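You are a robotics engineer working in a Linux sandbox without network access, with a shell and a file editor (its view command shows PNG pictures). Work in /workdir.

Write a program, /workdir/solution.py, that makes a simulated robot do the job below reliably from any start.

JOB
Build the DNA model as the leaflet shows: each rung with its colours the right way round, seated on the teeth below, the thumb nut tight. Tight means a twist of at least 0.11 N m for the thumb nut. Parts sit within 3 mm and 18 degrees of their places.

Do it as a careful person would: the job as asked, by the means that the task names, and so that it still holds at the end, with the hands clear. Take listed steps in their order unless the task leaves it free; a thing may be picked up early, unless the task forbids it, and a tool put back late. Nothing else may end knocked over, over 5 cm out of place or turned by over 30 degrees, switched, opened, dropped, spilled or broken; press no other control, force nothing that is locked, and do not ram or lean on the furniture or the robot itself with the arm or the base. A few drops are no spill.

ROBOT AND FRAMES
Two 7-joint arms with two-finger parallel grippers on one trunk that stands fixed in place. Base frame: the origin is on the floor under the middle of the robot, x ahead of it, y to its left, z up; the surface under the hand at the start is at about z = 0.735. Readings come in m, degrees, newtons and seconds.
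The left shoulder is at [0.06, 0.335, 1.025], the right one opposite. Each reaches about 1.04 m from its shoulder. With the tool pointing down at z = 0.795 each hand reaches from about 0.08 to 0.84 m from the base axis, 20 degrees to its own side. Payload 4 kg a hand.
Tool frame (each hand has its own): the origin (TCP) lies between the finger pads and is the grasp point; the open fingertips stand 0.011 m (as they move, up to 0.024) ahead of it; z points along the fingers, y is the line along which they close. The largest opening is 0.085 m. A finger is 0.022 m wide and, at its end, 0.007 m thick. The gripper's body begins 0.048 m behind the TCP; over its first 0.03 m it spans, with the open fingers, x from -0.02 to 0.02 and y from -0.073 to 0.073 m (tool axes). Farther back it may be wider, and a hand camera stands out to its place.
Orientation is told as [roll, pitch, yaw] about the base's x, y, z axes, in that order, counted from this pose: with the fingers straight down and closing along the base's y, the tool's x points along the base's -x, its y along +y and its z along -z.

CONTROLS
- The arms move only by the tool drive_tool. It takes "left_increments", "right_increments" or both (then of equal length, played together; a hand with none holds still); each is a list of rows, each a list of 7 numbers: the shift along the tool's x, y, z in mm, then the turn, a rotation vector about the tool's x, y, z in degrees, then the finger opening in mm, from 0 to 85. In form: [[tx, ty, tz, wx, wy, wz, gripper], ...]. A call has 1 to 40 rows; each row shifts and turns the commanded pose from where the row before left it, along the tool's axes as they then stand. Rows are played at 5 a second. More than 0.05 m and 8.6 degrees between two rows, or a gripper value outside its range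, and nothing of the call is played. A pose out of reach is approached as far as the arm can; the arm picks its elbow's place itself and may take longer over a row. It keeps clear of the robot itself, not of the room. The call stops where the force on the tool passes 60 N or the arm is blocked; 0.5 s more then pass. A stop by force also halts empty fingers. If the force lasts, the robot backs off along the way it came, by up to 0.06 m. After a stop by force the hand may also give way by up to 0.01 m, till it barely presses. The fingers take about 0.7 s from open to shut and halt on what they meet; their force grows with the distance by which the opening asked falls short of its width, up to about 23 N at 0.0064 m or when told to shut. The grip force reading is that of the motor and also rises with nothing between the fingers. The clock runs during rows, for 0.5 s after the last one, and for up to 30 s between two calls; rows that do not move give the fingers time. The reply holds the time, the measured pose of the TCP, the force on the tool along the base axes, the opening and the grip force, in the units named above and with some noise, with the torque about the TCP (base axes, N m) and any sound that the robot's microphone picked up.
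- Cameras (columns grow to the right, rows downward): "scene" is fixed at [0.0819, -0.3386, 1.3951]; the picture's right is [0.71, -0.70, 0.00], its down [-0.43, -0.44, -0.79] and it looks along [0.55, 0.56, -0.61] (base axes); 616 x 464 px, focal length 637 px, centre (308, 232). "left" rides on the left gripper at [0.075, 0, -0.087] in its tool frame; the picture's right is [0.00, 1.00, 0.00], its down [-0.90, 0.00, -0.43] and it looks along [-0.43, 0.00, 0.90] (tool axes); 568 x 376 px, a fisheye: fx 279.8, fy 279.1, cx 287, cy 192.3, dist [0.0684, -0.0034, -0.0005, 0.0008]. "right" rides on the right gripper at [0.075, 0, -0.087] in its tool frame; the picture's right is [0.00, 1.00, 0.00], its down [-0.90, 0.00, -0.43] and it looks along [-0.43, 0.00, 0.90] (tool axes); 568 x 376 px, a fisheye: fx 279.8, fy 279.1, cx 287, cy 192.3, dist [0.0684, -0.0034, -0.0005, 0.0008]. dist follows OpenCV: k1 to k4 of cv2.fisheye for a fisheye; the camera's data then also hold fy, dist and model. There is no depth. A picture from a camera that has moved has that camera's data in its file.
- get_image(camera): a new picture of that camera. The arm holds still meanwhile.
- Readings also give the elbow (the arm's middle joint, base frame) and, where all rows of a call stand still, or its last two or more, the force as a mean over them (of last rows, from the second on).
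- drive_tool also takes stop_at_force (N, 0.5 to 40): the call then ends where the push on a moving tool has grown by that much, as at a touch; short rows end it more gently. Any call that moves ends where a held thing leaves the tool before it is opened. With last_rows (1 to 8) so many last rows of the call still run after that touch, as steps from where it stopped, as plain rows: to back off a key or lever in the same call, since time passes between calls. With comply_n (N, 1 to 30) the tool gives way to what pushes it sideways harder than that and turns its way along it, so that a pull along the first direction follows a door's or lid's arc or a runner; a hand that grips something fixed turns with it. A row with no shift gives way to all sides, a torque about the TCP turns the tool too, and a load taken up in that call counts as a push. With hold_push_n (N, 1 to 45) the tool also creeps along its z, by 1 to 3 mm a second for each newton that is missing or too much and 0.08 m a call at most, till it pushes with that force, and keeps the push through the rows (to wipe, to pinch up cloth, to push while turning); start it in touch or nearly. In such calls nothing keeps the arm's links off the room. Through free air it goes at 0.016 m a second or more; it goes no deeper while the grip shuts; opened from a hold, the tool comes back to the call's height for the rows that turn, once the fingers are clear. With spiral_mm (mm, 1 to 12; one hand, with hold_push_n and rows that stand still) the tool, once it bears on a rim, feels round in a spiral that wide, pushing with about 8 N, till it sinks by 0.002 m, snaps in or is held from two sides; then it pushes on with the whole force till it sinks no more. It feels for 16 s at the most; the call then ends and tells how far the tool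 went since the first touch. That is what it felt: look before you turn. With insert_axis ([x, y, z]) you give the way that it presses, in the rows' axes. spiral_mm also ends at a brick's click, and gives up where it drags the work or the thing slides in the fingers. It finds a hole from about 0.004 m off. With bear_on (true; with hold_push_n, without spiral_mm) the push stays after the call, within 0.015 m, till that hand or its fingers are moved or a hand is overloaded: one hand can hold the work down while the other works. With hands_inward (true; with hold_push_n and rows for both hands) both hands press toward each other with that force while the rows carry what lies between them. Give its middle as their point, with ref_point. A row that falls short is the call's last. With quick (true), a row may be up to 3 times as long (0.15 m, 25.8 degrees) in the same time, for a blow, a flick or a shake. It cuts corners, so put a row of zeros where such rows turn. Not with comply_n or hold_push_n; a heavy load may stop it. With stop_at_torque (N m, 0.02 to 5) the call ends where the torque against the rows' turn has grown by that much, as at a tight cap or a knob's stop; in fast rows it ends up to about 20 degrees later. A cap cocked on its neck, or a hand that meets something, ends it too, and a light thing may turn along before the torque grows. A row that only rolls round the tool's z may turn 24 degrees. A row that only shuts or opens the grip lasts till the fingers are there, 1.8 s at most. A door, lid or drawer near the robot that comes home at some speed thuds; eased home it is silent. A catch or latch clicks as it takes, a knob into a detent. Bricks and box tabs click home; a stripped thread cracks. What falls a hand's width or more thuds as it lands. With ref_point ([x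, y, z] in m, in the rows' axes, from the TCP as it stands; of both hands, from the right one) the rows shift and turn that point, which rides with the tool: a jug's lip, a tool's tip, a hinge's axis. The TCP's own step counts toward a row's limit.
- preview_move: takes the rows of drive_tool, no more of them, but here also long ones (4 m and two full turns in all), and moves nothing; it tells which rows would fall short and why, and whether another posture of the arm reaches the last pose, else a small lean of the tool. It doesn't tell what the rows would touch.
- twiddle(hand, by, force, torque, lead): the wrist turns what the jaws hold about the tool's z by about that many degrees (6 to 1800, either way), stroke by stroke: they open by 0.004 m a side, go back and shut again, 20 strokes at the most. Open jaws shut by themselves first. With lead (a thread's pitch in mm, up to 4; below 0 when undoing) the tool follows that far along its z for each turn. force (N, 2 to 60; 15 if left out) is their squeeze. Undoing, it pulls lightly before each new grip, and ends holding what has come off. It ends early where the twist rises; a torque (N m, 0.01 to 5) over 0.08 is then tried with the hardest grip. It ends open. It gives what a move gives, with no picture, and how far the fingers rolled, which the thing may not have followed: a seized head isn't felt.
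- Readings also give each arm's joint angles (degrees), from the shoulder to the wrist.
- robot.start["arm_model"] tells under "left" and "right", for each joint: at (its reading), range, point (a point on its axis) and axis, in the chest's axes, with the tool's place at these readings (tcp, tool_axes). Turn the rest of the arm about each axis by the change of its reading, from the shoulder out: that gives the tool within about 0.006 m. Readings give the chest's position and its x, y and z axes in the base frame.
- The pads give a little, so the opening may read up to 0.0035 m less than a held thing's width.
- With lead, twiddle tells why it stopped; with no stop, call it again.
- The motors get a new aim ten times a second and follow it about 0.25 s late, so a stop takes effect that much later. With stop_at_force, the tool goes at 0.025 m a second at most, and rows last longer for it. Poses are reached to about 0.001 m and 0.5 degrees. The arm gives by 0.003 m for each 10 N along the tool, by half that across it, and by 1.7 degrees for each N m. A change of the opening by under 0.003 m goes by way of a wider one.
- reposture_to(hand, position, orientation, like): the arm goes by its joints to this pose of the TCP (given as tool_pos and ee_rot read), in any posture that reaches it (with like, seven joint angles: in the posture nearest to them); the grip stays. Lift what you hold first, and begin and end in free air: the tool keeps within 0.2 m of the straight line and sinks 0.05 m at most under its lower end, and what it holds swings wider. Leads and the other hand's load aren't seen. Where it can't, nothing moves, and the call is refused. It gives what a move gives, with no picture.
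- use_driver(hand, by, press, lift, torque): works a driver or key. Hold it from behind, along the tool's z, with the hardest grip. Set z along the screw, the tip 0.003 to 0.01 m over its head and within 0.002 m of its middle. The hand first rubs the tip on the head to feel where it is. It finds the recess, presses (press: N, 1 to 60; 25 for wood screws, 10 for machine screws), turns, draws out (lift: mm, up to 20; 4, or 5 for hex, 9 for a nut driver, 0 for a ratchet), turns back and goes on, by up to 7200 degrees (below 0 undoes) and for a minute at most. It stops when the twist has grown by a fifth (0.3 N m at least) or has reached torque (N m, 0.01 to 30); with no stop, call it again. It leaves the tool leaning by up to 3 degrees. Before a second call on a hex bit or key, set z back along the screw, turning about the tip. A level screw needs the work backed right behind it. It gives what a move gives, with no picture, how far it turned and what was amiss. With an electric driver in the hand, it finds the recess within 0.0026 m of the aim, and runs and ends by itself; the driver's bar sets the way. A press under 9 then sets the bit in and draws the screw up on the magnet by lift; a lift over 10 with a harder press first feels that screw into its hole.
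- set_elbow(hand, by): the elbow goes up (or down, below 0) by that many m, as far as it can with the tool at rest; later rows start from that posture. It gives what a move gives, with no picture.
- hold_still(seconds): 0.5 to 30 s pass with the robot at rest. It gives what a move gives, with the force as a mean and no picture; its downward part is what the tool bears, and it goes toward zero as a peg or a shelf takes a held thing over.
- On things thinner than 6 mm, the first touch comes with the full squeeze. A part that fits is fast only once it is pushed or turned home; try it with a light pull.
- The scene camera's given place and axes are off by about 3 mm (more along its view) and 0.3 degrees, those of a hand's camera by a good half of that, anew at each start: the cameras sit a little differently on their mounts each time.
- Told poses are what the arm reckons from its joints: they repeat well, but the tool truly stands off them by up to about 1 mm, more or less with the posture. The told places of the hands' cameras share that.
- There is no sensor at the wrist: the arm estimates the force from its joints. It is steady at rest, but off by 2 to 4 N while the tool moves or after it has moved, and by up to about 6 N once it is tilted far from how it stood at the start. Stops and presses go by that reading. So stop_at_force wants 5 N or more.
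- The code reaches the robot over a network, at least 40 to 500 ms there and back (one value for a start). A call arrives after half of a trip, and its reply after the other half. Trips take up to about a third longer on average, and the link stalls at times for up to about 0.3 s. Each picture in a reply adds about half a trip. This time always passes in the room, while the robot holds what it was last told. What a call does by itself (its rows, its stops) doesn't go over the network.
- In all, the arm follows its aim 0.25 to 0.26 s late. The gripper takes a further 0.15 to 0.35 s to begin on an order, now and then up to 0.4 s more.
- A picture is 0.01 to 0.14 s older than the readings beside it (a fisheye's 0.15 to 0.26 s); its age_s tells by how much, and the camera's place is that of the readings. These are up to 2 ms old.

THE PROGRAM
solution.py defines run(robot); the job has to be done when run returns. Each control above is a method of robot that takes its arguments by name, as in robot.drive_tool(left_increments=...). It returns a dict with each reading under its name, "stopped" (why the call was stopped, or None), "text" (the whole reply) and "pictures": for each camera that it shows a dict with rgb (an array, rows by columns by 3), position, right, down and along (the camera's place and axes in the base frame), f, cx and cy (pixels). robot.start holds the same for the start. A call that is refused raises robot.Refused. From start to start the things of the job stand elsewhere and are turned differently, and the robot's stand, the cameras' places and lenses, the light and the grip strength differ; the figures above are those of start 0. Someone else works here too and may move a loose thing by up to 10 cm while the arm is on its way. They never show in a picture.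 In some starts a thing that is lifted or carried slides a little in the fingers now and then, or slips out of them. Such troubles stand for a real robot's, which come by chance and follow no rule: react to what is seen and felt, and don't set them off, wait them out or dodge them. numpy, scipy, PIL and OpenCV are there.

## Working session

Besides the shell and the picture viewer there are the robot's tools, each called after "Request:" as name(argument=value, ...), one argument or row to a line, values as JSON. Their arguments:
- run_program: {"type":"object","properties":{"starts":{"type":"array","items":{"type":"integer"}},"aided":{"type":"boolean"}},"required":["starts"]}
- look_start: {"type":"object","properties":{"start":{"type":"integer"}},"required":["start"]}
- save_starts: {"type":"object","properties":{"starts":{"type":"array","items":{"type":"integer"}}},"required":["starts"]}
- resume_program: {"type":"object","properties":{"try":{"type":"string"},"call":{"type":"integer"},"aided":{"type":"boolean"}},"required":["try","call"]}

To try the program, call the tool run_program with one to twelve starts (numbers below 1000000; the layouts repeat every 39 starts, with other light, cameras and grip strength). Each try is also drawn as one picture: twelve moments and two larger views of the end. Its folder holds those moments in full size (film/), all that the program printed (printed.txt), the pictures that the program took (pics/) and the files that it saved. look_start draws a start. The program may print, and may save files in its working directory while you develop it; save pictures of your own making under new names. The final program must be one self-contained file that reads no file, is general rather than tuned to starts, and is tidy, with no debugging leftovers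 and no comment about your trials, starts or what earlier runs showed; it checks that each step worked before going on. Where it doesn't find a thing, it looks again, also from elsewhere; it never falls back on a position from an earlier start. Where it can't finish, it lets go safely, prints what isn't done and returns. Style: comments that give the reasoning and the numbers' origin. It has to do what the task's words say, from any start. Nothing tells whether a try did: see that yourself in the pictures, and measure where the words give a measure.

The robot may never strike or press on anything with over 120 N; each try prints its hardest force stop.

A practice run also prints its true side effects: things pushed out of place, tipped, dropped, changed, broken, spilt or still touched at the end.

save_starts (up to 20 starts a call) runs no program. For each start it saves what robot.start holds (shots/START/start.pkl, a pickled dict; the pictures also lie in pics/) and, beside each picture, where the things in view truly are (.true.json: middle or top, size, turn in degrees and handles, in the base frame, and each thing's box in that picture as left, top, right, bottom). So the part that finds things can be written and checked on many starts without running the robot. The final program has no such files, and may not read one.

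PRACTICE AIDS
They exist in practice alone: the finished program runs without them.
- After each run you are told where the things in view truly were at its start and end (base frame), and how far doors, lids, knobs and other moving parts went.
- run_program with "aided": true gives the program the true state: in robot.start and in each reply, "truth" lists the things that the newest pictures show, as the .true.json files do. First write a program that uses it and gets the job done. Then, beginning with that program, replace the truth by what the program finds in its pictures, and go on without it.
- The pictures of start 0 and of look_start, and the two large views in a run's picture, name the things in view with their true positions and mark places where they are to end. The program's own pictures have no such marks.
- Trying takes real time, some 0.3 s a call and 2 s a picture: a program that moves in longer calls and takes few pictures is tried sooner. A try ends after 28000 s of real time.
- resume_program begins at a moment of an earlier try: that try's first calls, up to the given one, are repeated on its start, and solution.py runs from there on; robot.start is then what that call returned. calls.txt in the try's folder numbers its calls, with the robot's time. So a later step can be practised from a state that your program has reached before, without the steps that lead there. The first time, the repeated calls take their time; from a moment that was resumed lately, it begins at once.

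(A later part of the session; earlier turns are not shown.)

```bash
cd /workdir && wc -l src/*.py && cat src/a_geom.py src/b_models.py
```

```text
  151 src/a_geom.py
  124 src/b_models.py
  138 src/c_view.py
   81 src/collect1.py
  315 src/d_scene.py
   22 src/dbg.py
  257 src/e_hand.py
  271 src/f_plan.py
  562 src/g_job.py
   18 src/v0.py
   34 src/xflip.py
   23 src/xprev.py
    5 src/xres.py
 2001 total
from collections import namedtuple
from contextlib import suppress
from copy import copy
from functools import lru_cache
from itertools import product

import cv2
import numpy as np
from scipy.ndimage import gaussian_filter, gaussian_filter1d
from scipy.spatial import ConvexHull
from scipy.spatial.transform import Rotation

# ---------------------------------------------------------------- geometry
# Lengths are in metres and angles in degrees.

X, Y, UP = np.eye(3)


def unit(v):
    return v / (np.linalg.norm(v, axis=-1, keepdims=True) + 1e-12)


def wrap(angle, period=360.0):
    return (angle + period / 2) % period - period / 2


def turn(axis, angle):
    return Rotation.from_rotvec(np.radians(angle) * axis).as_matrix()


def bearing(v):
    return np.degrees(np.arctan2(v[1], v[0]))


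def angle_between(a, b):
    return np.degrees(np.arccos(np.clip(unit(a) @ unit(b), -1, 1)))


class Pose:
    """A frame: its origin p and its axes, the columns of R."""

    def __init__(self, p=(0, 0, 0), R=np.eye(3)):
        self.p, self.R = np.array(p, float), np.array(R, float)

    def __matmul__(self, other):
        return Pose(self.apply(other.p), self.R @ other.R)

    def apply(self, points):
        return np.asarray(points) @ self.R.T + self.p

    def inverse(self):
        return Pose(-self.p @ self.R, self.R.T)

    def shifted(self, by):
        return Pose(self.p + by, self.R)

    def at_height(self, z):
        return Pose([self.p[0], self.p[1], z], self.R)

    @property
    def heading(self):
        return bearing(self.R[:, 0])

    @property
    def tilt(self):
        return angle_between(self.R[:, 2], UP)


def level(p, heading=0.0):
    return Pose(p, turn(UP, heading))


# A model is a list of convex parts: the hull of some corners, or a ball of
# that radius round one corner. A part hides those of its own or a lower
# layer. One with no colour only hides; its own outline is not looked for.
Part = namedtuple("Part", "corners colour layer radius", defaults=(0, 0.0))


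def box(x, y, z):
    return np.array(list(product(x, y, z)), float)


def disc(radius, *heights, sides=48):
    a = np.linspace(0, 2 * np.pi, sides, endpoint=False)
    return np.vstack([np.c_[radius * np.cos(a), radius * np.sin(a), np.full(sides, z)] for z in heights])


def placed(parts, pose, **changes):
    return [part._replace(corners=pose.apply(part.corners), **changes) for part in parts]


def surface(parts, spacing=0.003):
    """Points spread over the parts' faces."""
    points = []
    for part in parts:
        corners = part.corners + part.radius * unit(box(*[np.linspace(-1, 1, 4)] * 3)) if part.radius else part.corners
        for a, b, c in corners[ConvexHull(corners, qhull_options="QJ").simplices]:
            ticks = np.linspace(0, 1, int(np.linalg.norm([b - a, c - a, c - b], axis=1).max() / spacing) + 2)
            u, v = [t.reshape(-1, 1) for t in np.meshgrid(ticks, ticks)]
            points.append(a + u * (b - a + v * (c - b)))
    points = np.vstack(points)
    return points[np.unique(np.round(points / spacing), axis=0, return_index=True)[1]]


def frame_along(direction):
    """Axes whose z is the given direction."""
    z = unit(direction)
    x = unit(np.cross(z, np.eye(3)[np.argmin(np.abs(z))]))
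    return np.c_[x, np.cross(z, x), z]


def silhouette(part, eye):
    """The part's outline from the eye: its edges' starts, ends and outward normals."""
    corners = part.corners
    ray = corners.mean(0) - eye
    axes = frame_along(ray)
    if part.radius:
        s = min(part.radius / np.linalg.norm(ray), 0.9)
        corners = eye + ray * (1 - s * s) + disc(part.radius * np.sqrt(1 - s * s), 0) @ axes.T
    local = (corners - eye) @ axes
    flat = 1000 * local[:, :2] / np.maximum(local[:, 2:], 1e-3)
    starts = corners[cv2.convexHull(flat.astype(np.float32), returnPoints=False)[:, 0]]
    ends = np.roll(starts, -1, 0)
    normals = unit(np.cross(starts - eye, ends - eye))
    return starts, ends, -normals * np.sign(normals @ ray)[:, None]


def along_edges(starts, ends, spacing):
    """Evenly spread points on a closed chain of edges, and the edge that each lies on."""
    lengths = np.linalg.norm(ends - starts, axis=1)
    total = np.cumsum(lengths)
    s = np.linspace(0, total[-1], int(np.clip(total[-1] / spacing, 12, 240)), endpoint=False)
    edge = np.searchsorted(total, s, side="right")
    share = (total[edge] - s) / lengths[edge]
    return ends[edge] + (starts - ends)[edge] * share[:, None], edge


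def outline(parts, eye, pixel):
    """Yields the unhidden outline of each coloured part: colour, points, normals."""
    cones = [silhouette(part, eye) for part in parts]
    for i, (part, (starts, ends, normals)) in enumerate(zip(parts, cones)):
        if part.colour is None:
            continue
        points, edge = along_edges(starts, ends, 3 * pixel * np.linalg.norm(starts - eye, axis=1).min())
        rays = unit(points - eye)
        free = np.ones(len(points), bool)
        for j, other in enumerate(parts):
            if j != i and other.layer >= part.layer:
                free &= (rays @ cones[j][2].T).max(1) > 1.5 * pixel
        if free.any():
            yield part.colour, points[free], normals[edge[free]]


# ---------------------------------------------------------------- the things

TABLE = 0.735
BALL_AT, BALL_R = 0.042, 0.0091
HUB_R, HUB_UNDER, HUB_OVER = 0.011, 0.0095, 0.0055
PARTNER = dict(red="green", green="red", yellow="blue", blue="yellow")


TWIST = 34.3
PITCH = HUB_UNDER + HUB_OVER
BASE_R, BASE_H, SEAT_H, ROD_R, ROD_H = 0.065, 0.019, 0.032, 0.0039, 0.2135
STUD_H = 0.0205
NUT_R, NUT_H = 0.0145, 0.0144
TEETH = Part(box((-0.0105, 0.0105), (-0.003, 0.003), (HUB_OVER, 0.0095)) @ turn(UP, 90 + TWIST).T, None)


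def rung_parts(colour):
    """A rung about its middle, with that colour's end on +x and its teeth on +z."""
    parts = [Part(disc(HUB_R, -HUB_UNDER, HUB_OVER), "white"), TEETH]
    for side, paint in ((1, colour), (-1, PARTNER[colour])):
        parts.append(Part(np.array([side * BALL_AT * X]), paint, radius=BALL_R))
        parts.append(Part(box((side * 0.009, side * 0.036), (-0.0055, 0.0055), (-0.0042, 0.0042)), paint))
    return parts


def rod_part(start, layer):
    return Part(np.vstack([disc(ROD_R, start, ROD_H - 0.001), disc(ROD_R - 0.001, ROD_H)]), "any", layer)


STAND_PARTS = [Part(np.vstack([disc(BASE_R - 0.0003, 0, BASE_H - 0.0035), disc(BASE_R - 0.0038, BASE_H)]), "black", -3),
               Part(box((-0.0285, 0.0285), (-0.0484, -0.0236), [BASE_H]), "white", -2),
               Part(disc(HUB_R, BASE_H, SEAT_H), "white", -1)]
NUT_PARTS = [Part(disc(NUT_R, -NUT_H / 2, NUT_H / 2), "black")]

SEQUENCE = ("red", "yellow", "green", "blue", "blue", "red", "yellow", "green", "green", "yellow", "red")


def seat(step):
    """Where the rung of that step belongs on the stand; its +x end has the leaflet's colour."""
    return level([0, 0, SEAT_H + step * PITCH + HUB_UNDER], step * TWIST)


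def model_parts(built):
    """The stand with so many rungs on it."""
    parts = STAND_PARTS + [rod_part(SEAT_H + built * PITCH, built)]
    for step in range(built):
        parts += placed(rung_parts(SEQUENCE[step]), seat(step), layer=step)
    return parts


@lru_cache(None)
def model_points(built):
    return surface(model_parts(built), 0.006)


BOARD_HALF, BOARD_H = 0.115, 0.008
PEGS = box((-0.062, 0.062), (-0.085, 0, 0.085), [0])
BOARD_POINTS = np.vstack([box(*[np.linspace(-BOARD_HALF, BOARD_HALF, 58)] * 2, [BOARD_H])] + [
    peg + surface([Part(disc(0.007, BOARD_H, 0.016, sides=12), None), Part(disc(0.003, 0.016, 0.025, sides=8), None)])
    for peg in PEGS])
RUNG_POINTS, NUT_POINTS = surface(rung_parts("red")), surface(NUT_PARTS)

CAMERA = Pose([0.075, 0, -0.087], turn(Y, -25.47) @ turn(UP, 90))


def tip_ahead(opening):
    """The fingers swing on links: their tips stand 0.024 ahead of the TCP shut, 0.011 open."""
    return np.interp(opening, (0.0, 0.022, 0.04, 0.06, 0.085), (0.0243, 0.024, 0.0225, 0.0192, 0.011))


def pad_parts(opening):
    """The two pads as the hand's camera sees them, with their rounded corners."""
    faces, tip = opening / 2 + np.array([0.0004, 0.007]), tip_ahead(opening) + 0.0008
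    return [Part(np.vstack([box((-0.011, 0.011), side * faces, (tip - 0.0375, tip - 0.0032)),
                            box((-0.0078, 0.0078), side * faces, [tip])]), "black") for side in (1, -1)]


def jaw_parts(opening):
    """The pads, fingers, links and palm in the tool's frame."""
    w, tip = opening / 2, tip_ahead(opening)
    knuckle = np.interp(opening, (0.02, 0.085), (0.066, 0.075))
    finger = np.vstack([box((-0.0075, 0.0075), (w + 0.007, w + 0.008), [tip - 0.001]),
                        box((-0.0085, 0.0085), (w + 0.007, w + 0.015), (tip - 0.016, tip - 0.04))])
    link = np.vstack([box((-0.0185, 0.0185), (w + 0.001, w + 0.014), (tip - 0.04, tip - 0.05)),
                      box((-0.0195, 0.0195), (0.005, 0.025), [-0.075])])
    lever = np.vstack([box((-0.012, 0.012), (w + 0.005, w + 0.034), (tip - 0.046, tip - 0.056)),
                       box((-0.012, 0.012), (knuckle - 0.015, knuckle), (-0.068, -0.09))])
    shapes = [corners * (1, side, 1) for corners in (finger, link, lever) for side in (1, -1)]
    shapes.append(box((-0.016, 0.016), (-0.03, 0.03), (-0.098, -0.05)))
    return [Part(corners, None) for corners in shapes + [pad.corners for pad in pad_parts(opening)]]


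# Behind the jaws: the camera on its bracket, a box opposite it, a second housing, and the wrist.
WRIST_SHAPES = [np.vstack([box((0.065, 0.097), (-0.016, 0.016), (-0.116, -0.082)), box([0.04], (-0.01, 0.01), [-0.12])]),
                box((-0.056, -0.03), (-0.02, 0.02), (-0.12, -0.081)),
                box((0, 0.08), (-0.048, 0.048), (-0.175, -0.133)),
                box((-0.02, 0.02), (-0.043, 0.043), (-0.1, -0.07)),
                disc(0.043, -0.098, -0.2, sides=8),
                disc(0.055, -0.2, -0.37, sides=8)]


@lru_cache(None)
def hand_hulls(opening):
    return [ConvexHull(corners) for corners in [part.corners for part in jaw_parts(opening)] + WRIST_SHAPES]


def clearance(tools, opening, obstacles, enough=0.03):
    """The least gap between the hand, at any of these poses, and the obstacles; counted up to enough."""
    gap = enough
    for tool in tools:
        local = tool.inverse().apply(obstacles)
        local = local[np.abs(local[:, 1]) < 0.08 + enough]
        local = local[(np.abs(local[:, 0] - 0.02) < 0.08 + enough) & (local[:, 2] < 0.025 + enough)]
        for hull in hand_hulls(opening):
            near = local[((local > hull.min_bound - gap) & (local < hull.max_bound + gap)).all(1)]
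            if len(near):
                gap = min(gap, (near @ hull.equations[:, :3].T + hull.equations[:, 3]).max(1).min())
    return gap


def lowest_point(tool, opening):
    return min(tool.apply(hull.points)[:, 2].min() for hull in hand_hulls(opening))
```

```bash
cd /workdir && cat src/c_view.py src/d_scene.py
```

```text
# ---------------------------------------------------------------- pictures

# Shares of red and blue in a pixel, after the picture has been divided by the
# colour of the table's wood; that takes out the lamp and the camera's cast.
HUES = dict(red=(0.60, 0.205), green=(0.18, 0.31), blue=(0.13, 0.62), yellow=(0.47, 0.11),
            white=(0.30, 0.37), board=(0.263, 0.415), wood=(0.335, 0.33))


def likeness(rgb, colour):
    """How well pixels fit a named colour, from 0 to 1."""
    light = rgb.mean(-1)
    if colour == "any":
        return np.ones_like(light)
    hue = rgb[..., ::2] / (3 * light[..., None] + 1e-3)
    off = hue - np.float32(HUES["white"])
    if colour == "black":
        return np.clip((0.72 - light) / 0.25, 0, 1) * np.clip((0.14 - np.linalg.norm(off, axis=-1)) / 0.04, 0, 1)
    if colour in ("white", "board", "wood"):
        width = 0.055 if colour == "white" else 0.025
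        miss = np.linalg.norm(hue - np.float32(HUES[colour]), axis=-1) / width
        return np.exp(-miss ** 4) * np.clip((light - (0.4 if colour != "board" else 0.2)) / 0.15, 0, 1)
    # Gloss and blur move a paint's hue along the line towards white.
    line = np.float32(HUES[colour]) - np.float32(HUES["white"])
    depth = off @ line / (line @ line)
    aside = np.linalg.norm(off - depth[..., None] * line, axis=-1)
    return np.clip((depth - 0.35) / 0.3, 0, 1) * np.exp(-(aside / 0.06) ** 4) * np.clip(light / 0.06 - 1, 0, 1)


class View:
    """A fisheye picture of a hand's camera, with the hand itself masked out."""

    def __init__(self, picture, opening, mount_error=(0, 0, 0), wood=(1, 1, 1)):
        self.lens = picture
        u, _, vt = np.linalg.svd(np.array([picture["right"], picture["down"], picture["along"]]))
        self.axes = u @ vt
        self.tool = tool = Pose(picture["position"], self.axes.T) @ CAMERA.inverse()
        self.eye = np.array(picture["position"]) + tool.R @ mount_error
        self.pixel = 1 / picture["f"]
        self.rgb = np.asarray(picture["rgb"], np.float32) / np.float32(wood)
        self.clear = np.ones(self.rgb.shape[:2], np.uint8)
        self.clear[[0, 1, -2, -1]] = self.clear[:, [0, 1, -2, -1]] = 0
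        if opening is not None:
            self.hide(placed(jaw_parts(opening), tool))

    def riding(self):
        """The same picture placed in the tool's frame, for what the hand holds."""
        view = copy(self)
        view.eye, view.axes = self.tool.inverse().apply(self.eye), self.axes @ self.tool.R
        return view

    def hide(self, parts):
        for part in parts:
            starts, ends, _ = silhouette(part, self.eye)
            points = along_edges(starts, ends, 0.001)[0]
            cv2.fillPoly(self.clear, [np.round(self.project(points)).astype(np.int32)], 0)

    def project(self, points):
        lens = self.lens
        q = (points - self.eye) @ self.axes.T
        r = np.hypot(q[..., 0], q[..., 1]) + 1e-12
        t = np.minimum(np.arctan2(r, q[..., 2]), 1.5)
        scale = t * np.polyval([*lens["dist"][::-1], 1], t * t) / r
        return np.stack([lens["cx"] + lens["f"] * scale * q[..., 0],
                         lens["cy"] + lens["fy"] * scale * q[..., 1]], -1).astype(np.float32)

    def sample(self, points):
        """Colours at a 2-D array of points, and which of them the camera can see."""
        uv = self.project(points)
        return (cv2.remap(self.rgb, uv, None, cv2.INTER_LINEAR),
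                cv2.remap(self.clear, uv, None, cv2.INTER_NEAREST) > 0)


def find_edges(view, colour, points, normals, reach):
    """Where that colour ends along each normal: offsets in pixels, and how clear each edge is.

    Points that the camera cannot see get a clearness of -1.
    """
    steps = np.arange(-reach - 3, reach + 3.1, 0.5)
    size = view.pixel * np.linalg.norm(points - view.eye, axis=1)
    rgb, seen = view.sample(points[:, None] + (normals * size[:, None])[:, None] * steps[:, None])
    slope = np.linalg.norm(gaussian_filter1d(rgb, 1.5, axis=1, order=1), axis=-1)
    like = likeness(rgb, colour)
    # Columns 6..-6 are the places searched; the colour is judged 2.5 pixels to either side.
    here, before, after = slope[:, 6:-6], slope[:, 5:-7], slope[:, 7:-5]
    score = like[:, 1:-11] * here / (here + 0.03) * (here >= before) * (here > after)
    if colour != "any":
        score *= 1 - 0.8 * like[:, 11:-1]
    score *= seen[:, 1:-11] & seen[:, 11:-1]
    best = np.argmax(score / (1 + 0.5 * (steps[6:-6] / reach) ** 2), axis=1)
    at = np.arange(len(points)), best
    peak = 0.25 * (after[at] - before[at]) / np.maximum(2 * here[at] - before[at] - after[at], 1e-6)
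    middle = len(steps) // 2
    visible = seen[:, middle - 5] & seen[:, middle + 5]
    return steps[6:-6][best] + np.clip(peak, -0.25, 0.25), np.where(visible, score[at], -1.0)


def fit(views, parts, pose, freedom, others=(), reaches=(10, 7, 4, 3, 2, 2)):
    """Moves a model till its outline lies on the edges in all views.

    freedom tells how far it may be off: three shifts and three turns in its
    own axes. others are parts in the base frame that can hide it. Returns the
    pose and the share of the outline that was found where it should be.
    """
    prior = 1 / np.maximum(np.r_[freedom[:3], np.radians(freedom[3:])], 1e-7) ** 2
    moved = np.zeros(6)
    for reach in reaches:
        rows, offsets, clear = [], [], []
        for view in views:
            for colour, points, normals in outline(placed(parts, pose) + list(others), view.eye, view.pixel):
                offset, clearness = find_edges(view, colour, points, normals, reach)
                size = view.pixel * np.linalg.norm(points - view.eye, axis=1, keepdims=True)
                row = np.c_[normals @ pose.R, np.cross(points - pose.p, normals) @ pose.R] / size
                keep = clearness >= 0
                rows.append(row[keep])
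                offsets.append(offset[keep])
                clear.append(clearness[keep])
        if sum(map(len, rows)) < 15:
            return pose, 0.0
        rows, offsets, clear = np.vstack(rows), np.concatenate(offsets), np.concatenate(clear)
        step = np.zeros(6)
        for spread in np.geomspace(reach, max(0.5, reach / 6), 5):
            # Neighbouring points share their errors, so each counts for only a quarter.
            weight = 0.25 * clear / (1 + ((offsets - rows @ step) / spread) ** 2) ** 2
            step = np.linalg.solve(rows.T @ (rows * weight[:, None]) + np.diag(prior),
                                   rows.T @ (weight * offsets) - prior * moved)
        pose = pose @ Pose(step[:3], Rotation.from_rotvec(step[3:]).as_matrix())
        moved += step
    return pose, float(np.mean((np.abs(offsets - rows @ step) < 1.2) & (clear > 0.1)))


def mount_error(picture, opening, wood):
    """How far the camera sits off its told place, from where it sees its own pads."""
    parts = pad_parts(opening) + jaw_parts(opening)[:-2]
    view = View(picture, None, wood=wood)
    pads, _ = fit([view], parts, view.tool, (0.003, 0.003, 0.003, 0, 0, 0))
    return (view.tool.p - pads.p) @ view.tool.R


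# ---------------------------------------------------------------- finding things

CELL = 0.002


class Thing(namedtuple("Thing", "name pose roll", defaults=(0,))):
    """The nut, or a rung named for the colour at its +x end. It is rolled about its pose's x axis."""

    @property
    def parts(self):
        return placed(NUT_PARTS if self.name == "nut" else rung_parts(self.name), Pose(R=turn(X, self.roll)))

    @property
    def points(self):
        return self.pose.apply((NUT_POINTS if self.name == "nut" else RUNG_POINTS) @ turn(X, self.roll).T)

    @property
    def upright(self):
        return abs(self.roll) <= 10 and self.pose.tilt < 7


class Plan:
    """The table from straight above, merged from several views."""

    def __init__(self, views, x=(0.16, 0.96), y=(-0.56, 0.80)):
        self.views = views
        self.xy = np.stack(np.meshgrid(np.arange(*x, CELL), np.arange(*y, CELL), indexing="ij"), -1)

    def maps(self, z, *colours):
        """How well each cell at that height fits each colour; near, steep views count most."""
        points = np.dstack([self.xy, np.full(self.xy.shape[:2], z)])
        sums, total = 0.0, 1e-6
        for view in self.views:
            rgb, seen = view.sample(points)
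            weight = seen * ((view.eye[2] - z) / np.linalg.norm(points - view.eye, axis=-1)) ** 8
            sums = sums + weight * np.array([likeness(rgb, colour) for colour in colours])
            total = total + weight
        return np.float32(sums / total)

    def cell(self, point):
        return tuple(np.clip(np.round((point[:2] - self.xy[0, 0]) / CELL).astype(int), 0,
                             np.array(self.xy.shape[:2]) - 1))

    def best(self, score):
        at = np.unravel_index(np.argmax(score), score.shape)
        return at, self.xy[at]

    def near(self, point, radius):
        return np.linalg.norm(self.xy - point[:2], axis=-1) < radius


def round_kernel(radius):
    n = 2 * int(round(radius / CELL)) + 1
    return cv2.getStructuringElement(cv2.MORPH_ELLIPSE, (n, n))


def disc_mean(image, radius, inner=0.0):
    r = np.arange(-int(radius / CELL), int(radius / CELL) + 1) * CELL
    distance = np.hypot(*np.meshgrid(r, r))
    kernel = np.float32((distance <= radius) & (distance >= inner))
    return cv2.filter2D(image, -1, kernel / kernel.sum())


def offset(image, by):
    """The map's values that far from each cell."""
    return cv2.warpAffine(image, np.float32([[1, 0, -by[1] / CELL], [0, 1, -by[0] / CELL]]), image.shape[::-1])


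def nearest_views(views, point, count):
    def rank(view):
        seen = view.sample(point + disc(0.035, 0, sides=12)[None])[1].mean()
        return np.linalg.norm(view.eye - point) / (seen + 0.01)
    return sorted(views, key=rank)[:count]


def rung_guesses(plan, z):
    """Yields colour and pose wherever two partner colours flank a white hub."""
    red, green, yellow, blue, white = plan.maps(z, "red", "green", "yellow", "blue", "white")
    hub = np.minimum(disc_mean(white, 0.008) / 0.4, 1)
    for colour, pair in (("red", (red, green)), ("yellow", (yellow, blue))):
        # Taking off the colour's share round about keeps wide things, like cloth, out.
        bars = [np.maximum(disc_mean(m, 0.004) - disc_mean(m, 0.018, 0.013), 0) for m in pair]
        best, heading = np.zeros_like(hub), np.zeros_like(hub)
        for angle in range(0, 360, 6):
            way = turn(UP, angle)[:, 0]
            ends = [sum(offset(m, side * s * way) for s in (0.018, 0.03, 0.044)) / 3
                    for m, side in zip(bars, (1, -1))]
            score = np.sqrt(ends[0] * ends[1]) * (0.3 + 0.7 * hub)
            heading[score > best] = angle
            best = np.maximum(best, score)
        while best.max() > 0.2:
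            at, xy = plan.best(best)
            yield colour, level([*xy, z], heading[at])
            best[plan.near(xy, 0.015)] = 0


def coincide(a, b, eye):
    """Whether two rungs would lie on each other in a picture from the eye."""
    axis = np.linspace(-BALL_AT, BALL_AT, 15)[:, None] * X
    gaps = np.linalg.norm(unit(a.apply(axis) - eye)[:, None] - unit(b.apply(axis) - eye), axis=-1)
    return np.mean(gaps.min(1) * np.linalg.norm(a.p - eye) < 0.008) > 0.3


def find_rungs(plan, heights):
    """All loose rungs near these heights. Where two guesses share their pixels, the better fit stands."""
    fits = []
    for z in heights:
        for colour, pose in rung_guesses(plan, z):
            views, parts = nearest_views(plan.views, pose.p, 3), rung_parts(colour)
            pose, found = fit(views, parts, pose, (0.01, 0.01, 0.015, 0, 12, 5), reaches=(10, 7, 7, 5, 4, 3, 2, 2))
            if pose.p[2] < TABLE + HUB_UNDER:
                pose, found = fit(views, parts, pose.at_height(TABLE + HUB_UNDER), (0.01, 0.01, 0.001, 0, 3, 5))
            if found > 0.45 and pose.p[2] < TABLE + 0.07:
                # Most rungs lie low, so height counts against a guess.
                fits.append((found - 3 * max(pose.p[2] - 0.762, 0), Thing(colour, pose), views))
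    rungs = []
    for _, rung, views in sorted(fits, key=lambda entry: -entry[0]):
        if not any(other.name == rung.name and coincide(rung.pose, other.pose, view.eye)
                   for other in rungs for view in views):
            rungs.append(rung)
    return rungs


class HubModel:
    """A rung's hub in half-millimetre voxels, to tell how the rung is rolled about its bar.

    The bar and the balls look alike at any roll. The hub does not: it has
    tapered teeth on top, a notch below, and a dark bore.
    """

    STEP, HALF = 0.0005, 34

    def __init__(self):
        self.ticks = np.arange(-self.HALF, self.HALF + 1) * self.STEP
        x, y, z = np.meshgrid(self.ticks, self.ticks, self.ticks, indexing="ij")
        r = np.hypot(x, y)
        along, across, _ = np.moveaxis(np.stack([x, y, z], -1) @ turn(UP, 90 + TWIST), -1, 0)
        notch = (z < 0.0038 - HUB_UNDER) & (np.abs(x) < 0.0039 - 0.5 * (z + HUB_UNDER))
        body = (r < HUB_R) & (z > -HUB_UNDER) & (z < HUB_OVER) & ~notch
        teeth = ((np.abs(along) < 0.0118) & (z >= HUB_OVER) & (z < 0.0095)
                 & (np.abs(across) < 0.0035 - 0.5 * (z - HUB_OVER)))
        bar = (np.abs(y) < 0.0055) & (np.abs(z) < 0.0042) & (r >= HUB_R)
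        self.kind = ((body | teeth) & (r > 0.0043)) + 2 * (bar & (x > 0)) + 3 * (bar & (x < 0))
        solid = np.float32(self.kind > 0)
        self.normal = -unit(np.stack(np.gradient(gaussian_filter(solid, 1.0)), -1))
        self.shut_in = gaussian_filter(solid, 6.0) * (1 + 2 * (r < 0.005))

    def misfit(self, view, pose):
        """What is left of the picture round the hub once the best lighting of the model is taken off."""
        grid = np.stack(np.meshgrid(self.ticks[2:-2:2], self.ticks[2:-2:2]), -1)
        ray = unit(pose.p - view.eye)
        side = unit(np.cross(ray, pose.R[:, 0]))
        plane = grid @ np.array([np.cross(side, ray), side])
        rgb, seen = view.sample(pose.p + plane)
        cells = np.round((plane[:, :, None] + self.ticks[:, None] * ray) @ pose.R / self.STEP).astype(int)
        cells = np.moveaxis(np.clip(cells + self.HALF, 0, 2 * self.HALF), -1, 0)
        first = np.argmax(self.kind[tuple(cells)] > 0, axis=-1)
        hit = tuple(np.take_along_axis(c, first[..., None], -1)[..., 0] for c in cells)
        kind, normal = self.kind[hit], self.normal[hit] @ pose.R.T
        light = np.dstack([np.ones(kind.shape), normal, np.abs(normal[..., 2]), self.shut_in[hit]])
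        ground = np.dstack([np.ones(kind.shape), 100 * grid, (100 * grid) ** 2])
        terms = np.dstack([(kind == 0)[..., None] * ground, (kind == 1)[..., None] * light,
                           (kind == 2)[..., None] * light[..., :1], (kind == 3)[..., None] * light[..., :1]])
        use = seen & (np.linalg.norm(grid, axis=-1) < 0.0155)
        if use.sum() < 200:
            return 0.0
        terms, rgb = gaussian_filter(terms, (0.7, 0.7, 0))[use], rgb[use]
        rest = rgb - terms @ np.linalg.lstsq(terms, rgb, rcond=None)[0]
        # Hue varies less than light does, so it counts threefold.
        light_off = rest.mean(-1, keepdims=True)
        return float(np.log(np.mean(np.linalg.norm(np.c_[light_off, 3 * (rest - light_off)], axis=-1))))

    def roll(self, views, rung):
        """The angle about its bar by which the rung is off the given pose."""
        parts = [part if part.radius else part._replace(colour=None) for part in rung_parts(rung.name)]
        poses = [fit([view], parts, rung.pose, (0.001, 0.001, 0.001, 0, 1, 1), reaches=(3, 2))[0] for view in views]
        return min(range(-180, 180, 10), key=lambda angle: sum(
            self.misfit(view, pose @ Pose(R=turn(X, angle))) for view, pose in zip(views, poses)))


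def fit_nut(views, middle):
    """The nut lying flat or, only where that fits clearly better, standing on its rim."""
    fits = []
    for heading, roll in [(0, 0)] + [(heading, 90) for heading in range(-180, 0, 30)]:
        nut = Thing("nut", level(middle, heading), roll)
        pose, found = fit(views, nut.parts, nut.pose, (0.005, 0.005, 0.006, *((0, 0, 15) if roll else (10, 10, 0))))
        fits.append((nut._replace(pose=pose), found - 0.1 * bool(roll)))
    return max(fits, key=lambda pair: pair[1])


def find_nut(plan):
    """The nut is the one black spot of its size."""
    guesses = []
    for z in (0.746, 0.754, 0.762):
        black, board = plan.maps(z, "black", "board")
        black = np.maximum(black - board, 0)
        score = disc_mean(black, 0.012) - disc_mean(black, 0.032, 0.023)
        for _ in range(3):
            at, xy = plan.best(score)
            guesses.append((score[at], level([*xy, z])))
            score[plan.near(xy, 0.02)] = 0
    for score, pose in sorted(guesses, key=lambda guess: -guess[0]):
        if score > 0.35:
            nut, found = fit_nut(nearest_views(plan.views, pose.p, 3), pose.p)
            if found > 0.5 and TABLE < nut.pose.p[2] < TABLE + 0.06:
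                return [nut]
    return []


def find_stand(plan, built):
    """The stand is a black disc; the white label on it tells how it is turned."""
    black, white = plan.maps(TABLE + BASE_H, "black", "white")
    score = disc_mean(black, 0.06, 0.048) - disc_mean(black, 0.085, 0.075)
    label = box(np.linspace(-0.026, 0.026, 14), np.linspace(-0.046, -0.026, 6), [0])
    parts = model_parts(built)
    for _ in range(3):
        _, xy = plan.best(score)
        score[plan.near(xy, 0.05)] = 0
        views = nearest_views(plan.views, np.array([*xy, TABLE]), 4)
        poses = [level([*xy, TABLE], angle) for angle in range(0, 360, 4)]
        poses.sort(key=lambda pose: -sum(white[plan.cell(p)] for p in pose.apply(label)))
        best, most = None, 0.5
        # A tall helix can hide the label, so less likely headings are tried as well.
        while poses and most < 0.7:
            pose, found = fit(views, parts, poses[0], (0.005, 0.005, 0.001, 0.3, 0.3, 5))
            poses = [other for other in poses if abs(wrap(other.heading - poses[0].heading)) > 14]
            if found > most:
                best, most = pose, found
        if best is not None:
            return level([*best.p[:2], TABLE], best.heading)
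    return None


def regions(mask, smallest):
    """Yields each connected region of at least that area."""
    count, labels, stats, _ = cv2.connectedComponentsWithStats(np.uint8(mask))
    for i in range(1, count):
        if stats[i, cv2.CC_STAT_AREA] * CELL ** 2 > smallest:
            yield labels == i


def opened(mask, radius):
    return cv2.morphologyEx(np.uint8(mask), cv2.MORPH_OPEN, round_kernel(radius)) > 0


def find_boards(plan):
    """The poses of the grey boards, turned so that their pegs stand at PEGS."""
    board, = plan.maps(TABLE + BOARD_H, "board")
    for region in regions(opened(board > 0.4, 0.004), 0.02):
        middle, _, angle = cv2.minAreaRect(np.float32(1000 * plan.xy[region]))
        poses = [level([middle[0] / 1000, middle[1] / 1000, TABLE], angle + quarter) for quarter in (0, 90)]
        yield min(poses, key=lambda pose: sum(board[plan.cell(p)] for p in pose.apply(PEGS)))


class Scene:
    """What a survey shows: the parts, the points to keep clear of, and the free table."""

    def __init__(self, views, built, heights):
        self.plan = plan = Plan(views)
        self.built = built
        self.stand = find_stand(plan, built)
        if self.stand is None:
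            return
        # A fallen rung may lie on the base, so the base is only hidden for the search for the nut.
        for view in views:
            view.hide(placed(model_parts(built)[2:], self.stand))
        rungs = find_rungs(plan, heights)
        for view in views:
            view.hide(placed(STAND_PARTS, self.stand))
        self.boards = boards = list(find_boards(plan))
        self.things = [self.resting(thing) for thing in rungs + find_nut(plan)
                       if np.linalg.norm((thing.pose.p - self.stand.p)[:2]) > 0.018]
        wood, white, anything = plan.maps(TABLE, "wood", "white", "any")
        self.front = plan.xy[np.argmax(np.mean(wood > 0.35, axis=1) > 0.4), 0, 0]
        # Cells that the model hides in every view count as bare, but only next to it.
        bare = (wood > 0.35) | ((anything < 0.5) & plan.near(self.stand.p, 0.15))
        known = plan.near(self.stand.p, BASE_R + 0.02)
        for pose in boards:
            known |= np.abs((plan.xy - pose.p[:2]) @ pose.R[:2, :2]).max(-1) < BOARD_HALF + 0.012
        for thing in self.things:
            known |= plan.near(thing.pose.p, 0.075)
        free = ~opened(~bare, 0.003) & ~plan.near(self.stand.p, BASE_R + 0.01)
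        self.room = cv2.distanceTransform(np.uint8(np.pad(free, 1)), cv2.DIST_L2, 5)[1:-1, 1:-1] * CELL
        self.fixed = np.vstack([pose.apply(BOARD_POINTS) for pose in boards] + [
            self.clutter(opened(~bare & ~known & (anything > 0.5), 0.008)),
            self.leaflet(opened((white > 0.6) & ~bare, 0.004))])

    def resting(self, thing):
        """The thing, raised where its measured height would sink it into the table or a board."""
        points = thing.points
        floor = np.full(len(points), TABLE)
        for pose in self.boards:
            floor[np.abs(pose.inverse().apply(points)[:, :2]).max(1) < BOARD_HALF - 0.005] += BOARD_H
        return thing._replace(pose=thing.pose.shifted(max(0, (floor - points[:, 2]).max() - 0.0005) * UP))

    def clutter(self, mask):
        """Unknown things are taken to be as high as the folded clothes, 45 mm."""
        xy = self.plan.xy[::3, ::3][mask[::3, ::3]]
        return np.vstack([np.c_[xy, np.full(len(xy), TABLE + h)] for h in (0.015, 0.03, 0.045)])

    def leaflet(self, white):
        """The leaflet rises from the near edge of its white sheet, 0.265 high and leaning back by 29 degrees."""
        points = [np.zeros((0, 3))]
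        for region in regions(white & self.plan.near(np.array([0.95, 0.15]), 0.42), 0.01):
            columns = np.flatnonzero(region.any(0))[::3]
            foot = np.c_[self.plan.xy[region.argmax(0)[columns], columns], np.full(len(columns), TABLE)]
            points += [foot + h * np.array([0.55, 0, 1]) for h in np.arange(0, 0.266, 0.006)]
        return np.vstack(points)

    def obstacles(self, but=None, stand=True):
        """Points on everything but the thing that is to be touched."""
        clouds = [self.fixed] + [thing.points for thing in self.things if thing is not but]
        return np.vstack(clouds + [self.stand.apply(model_points(self.built))] * stand)
```

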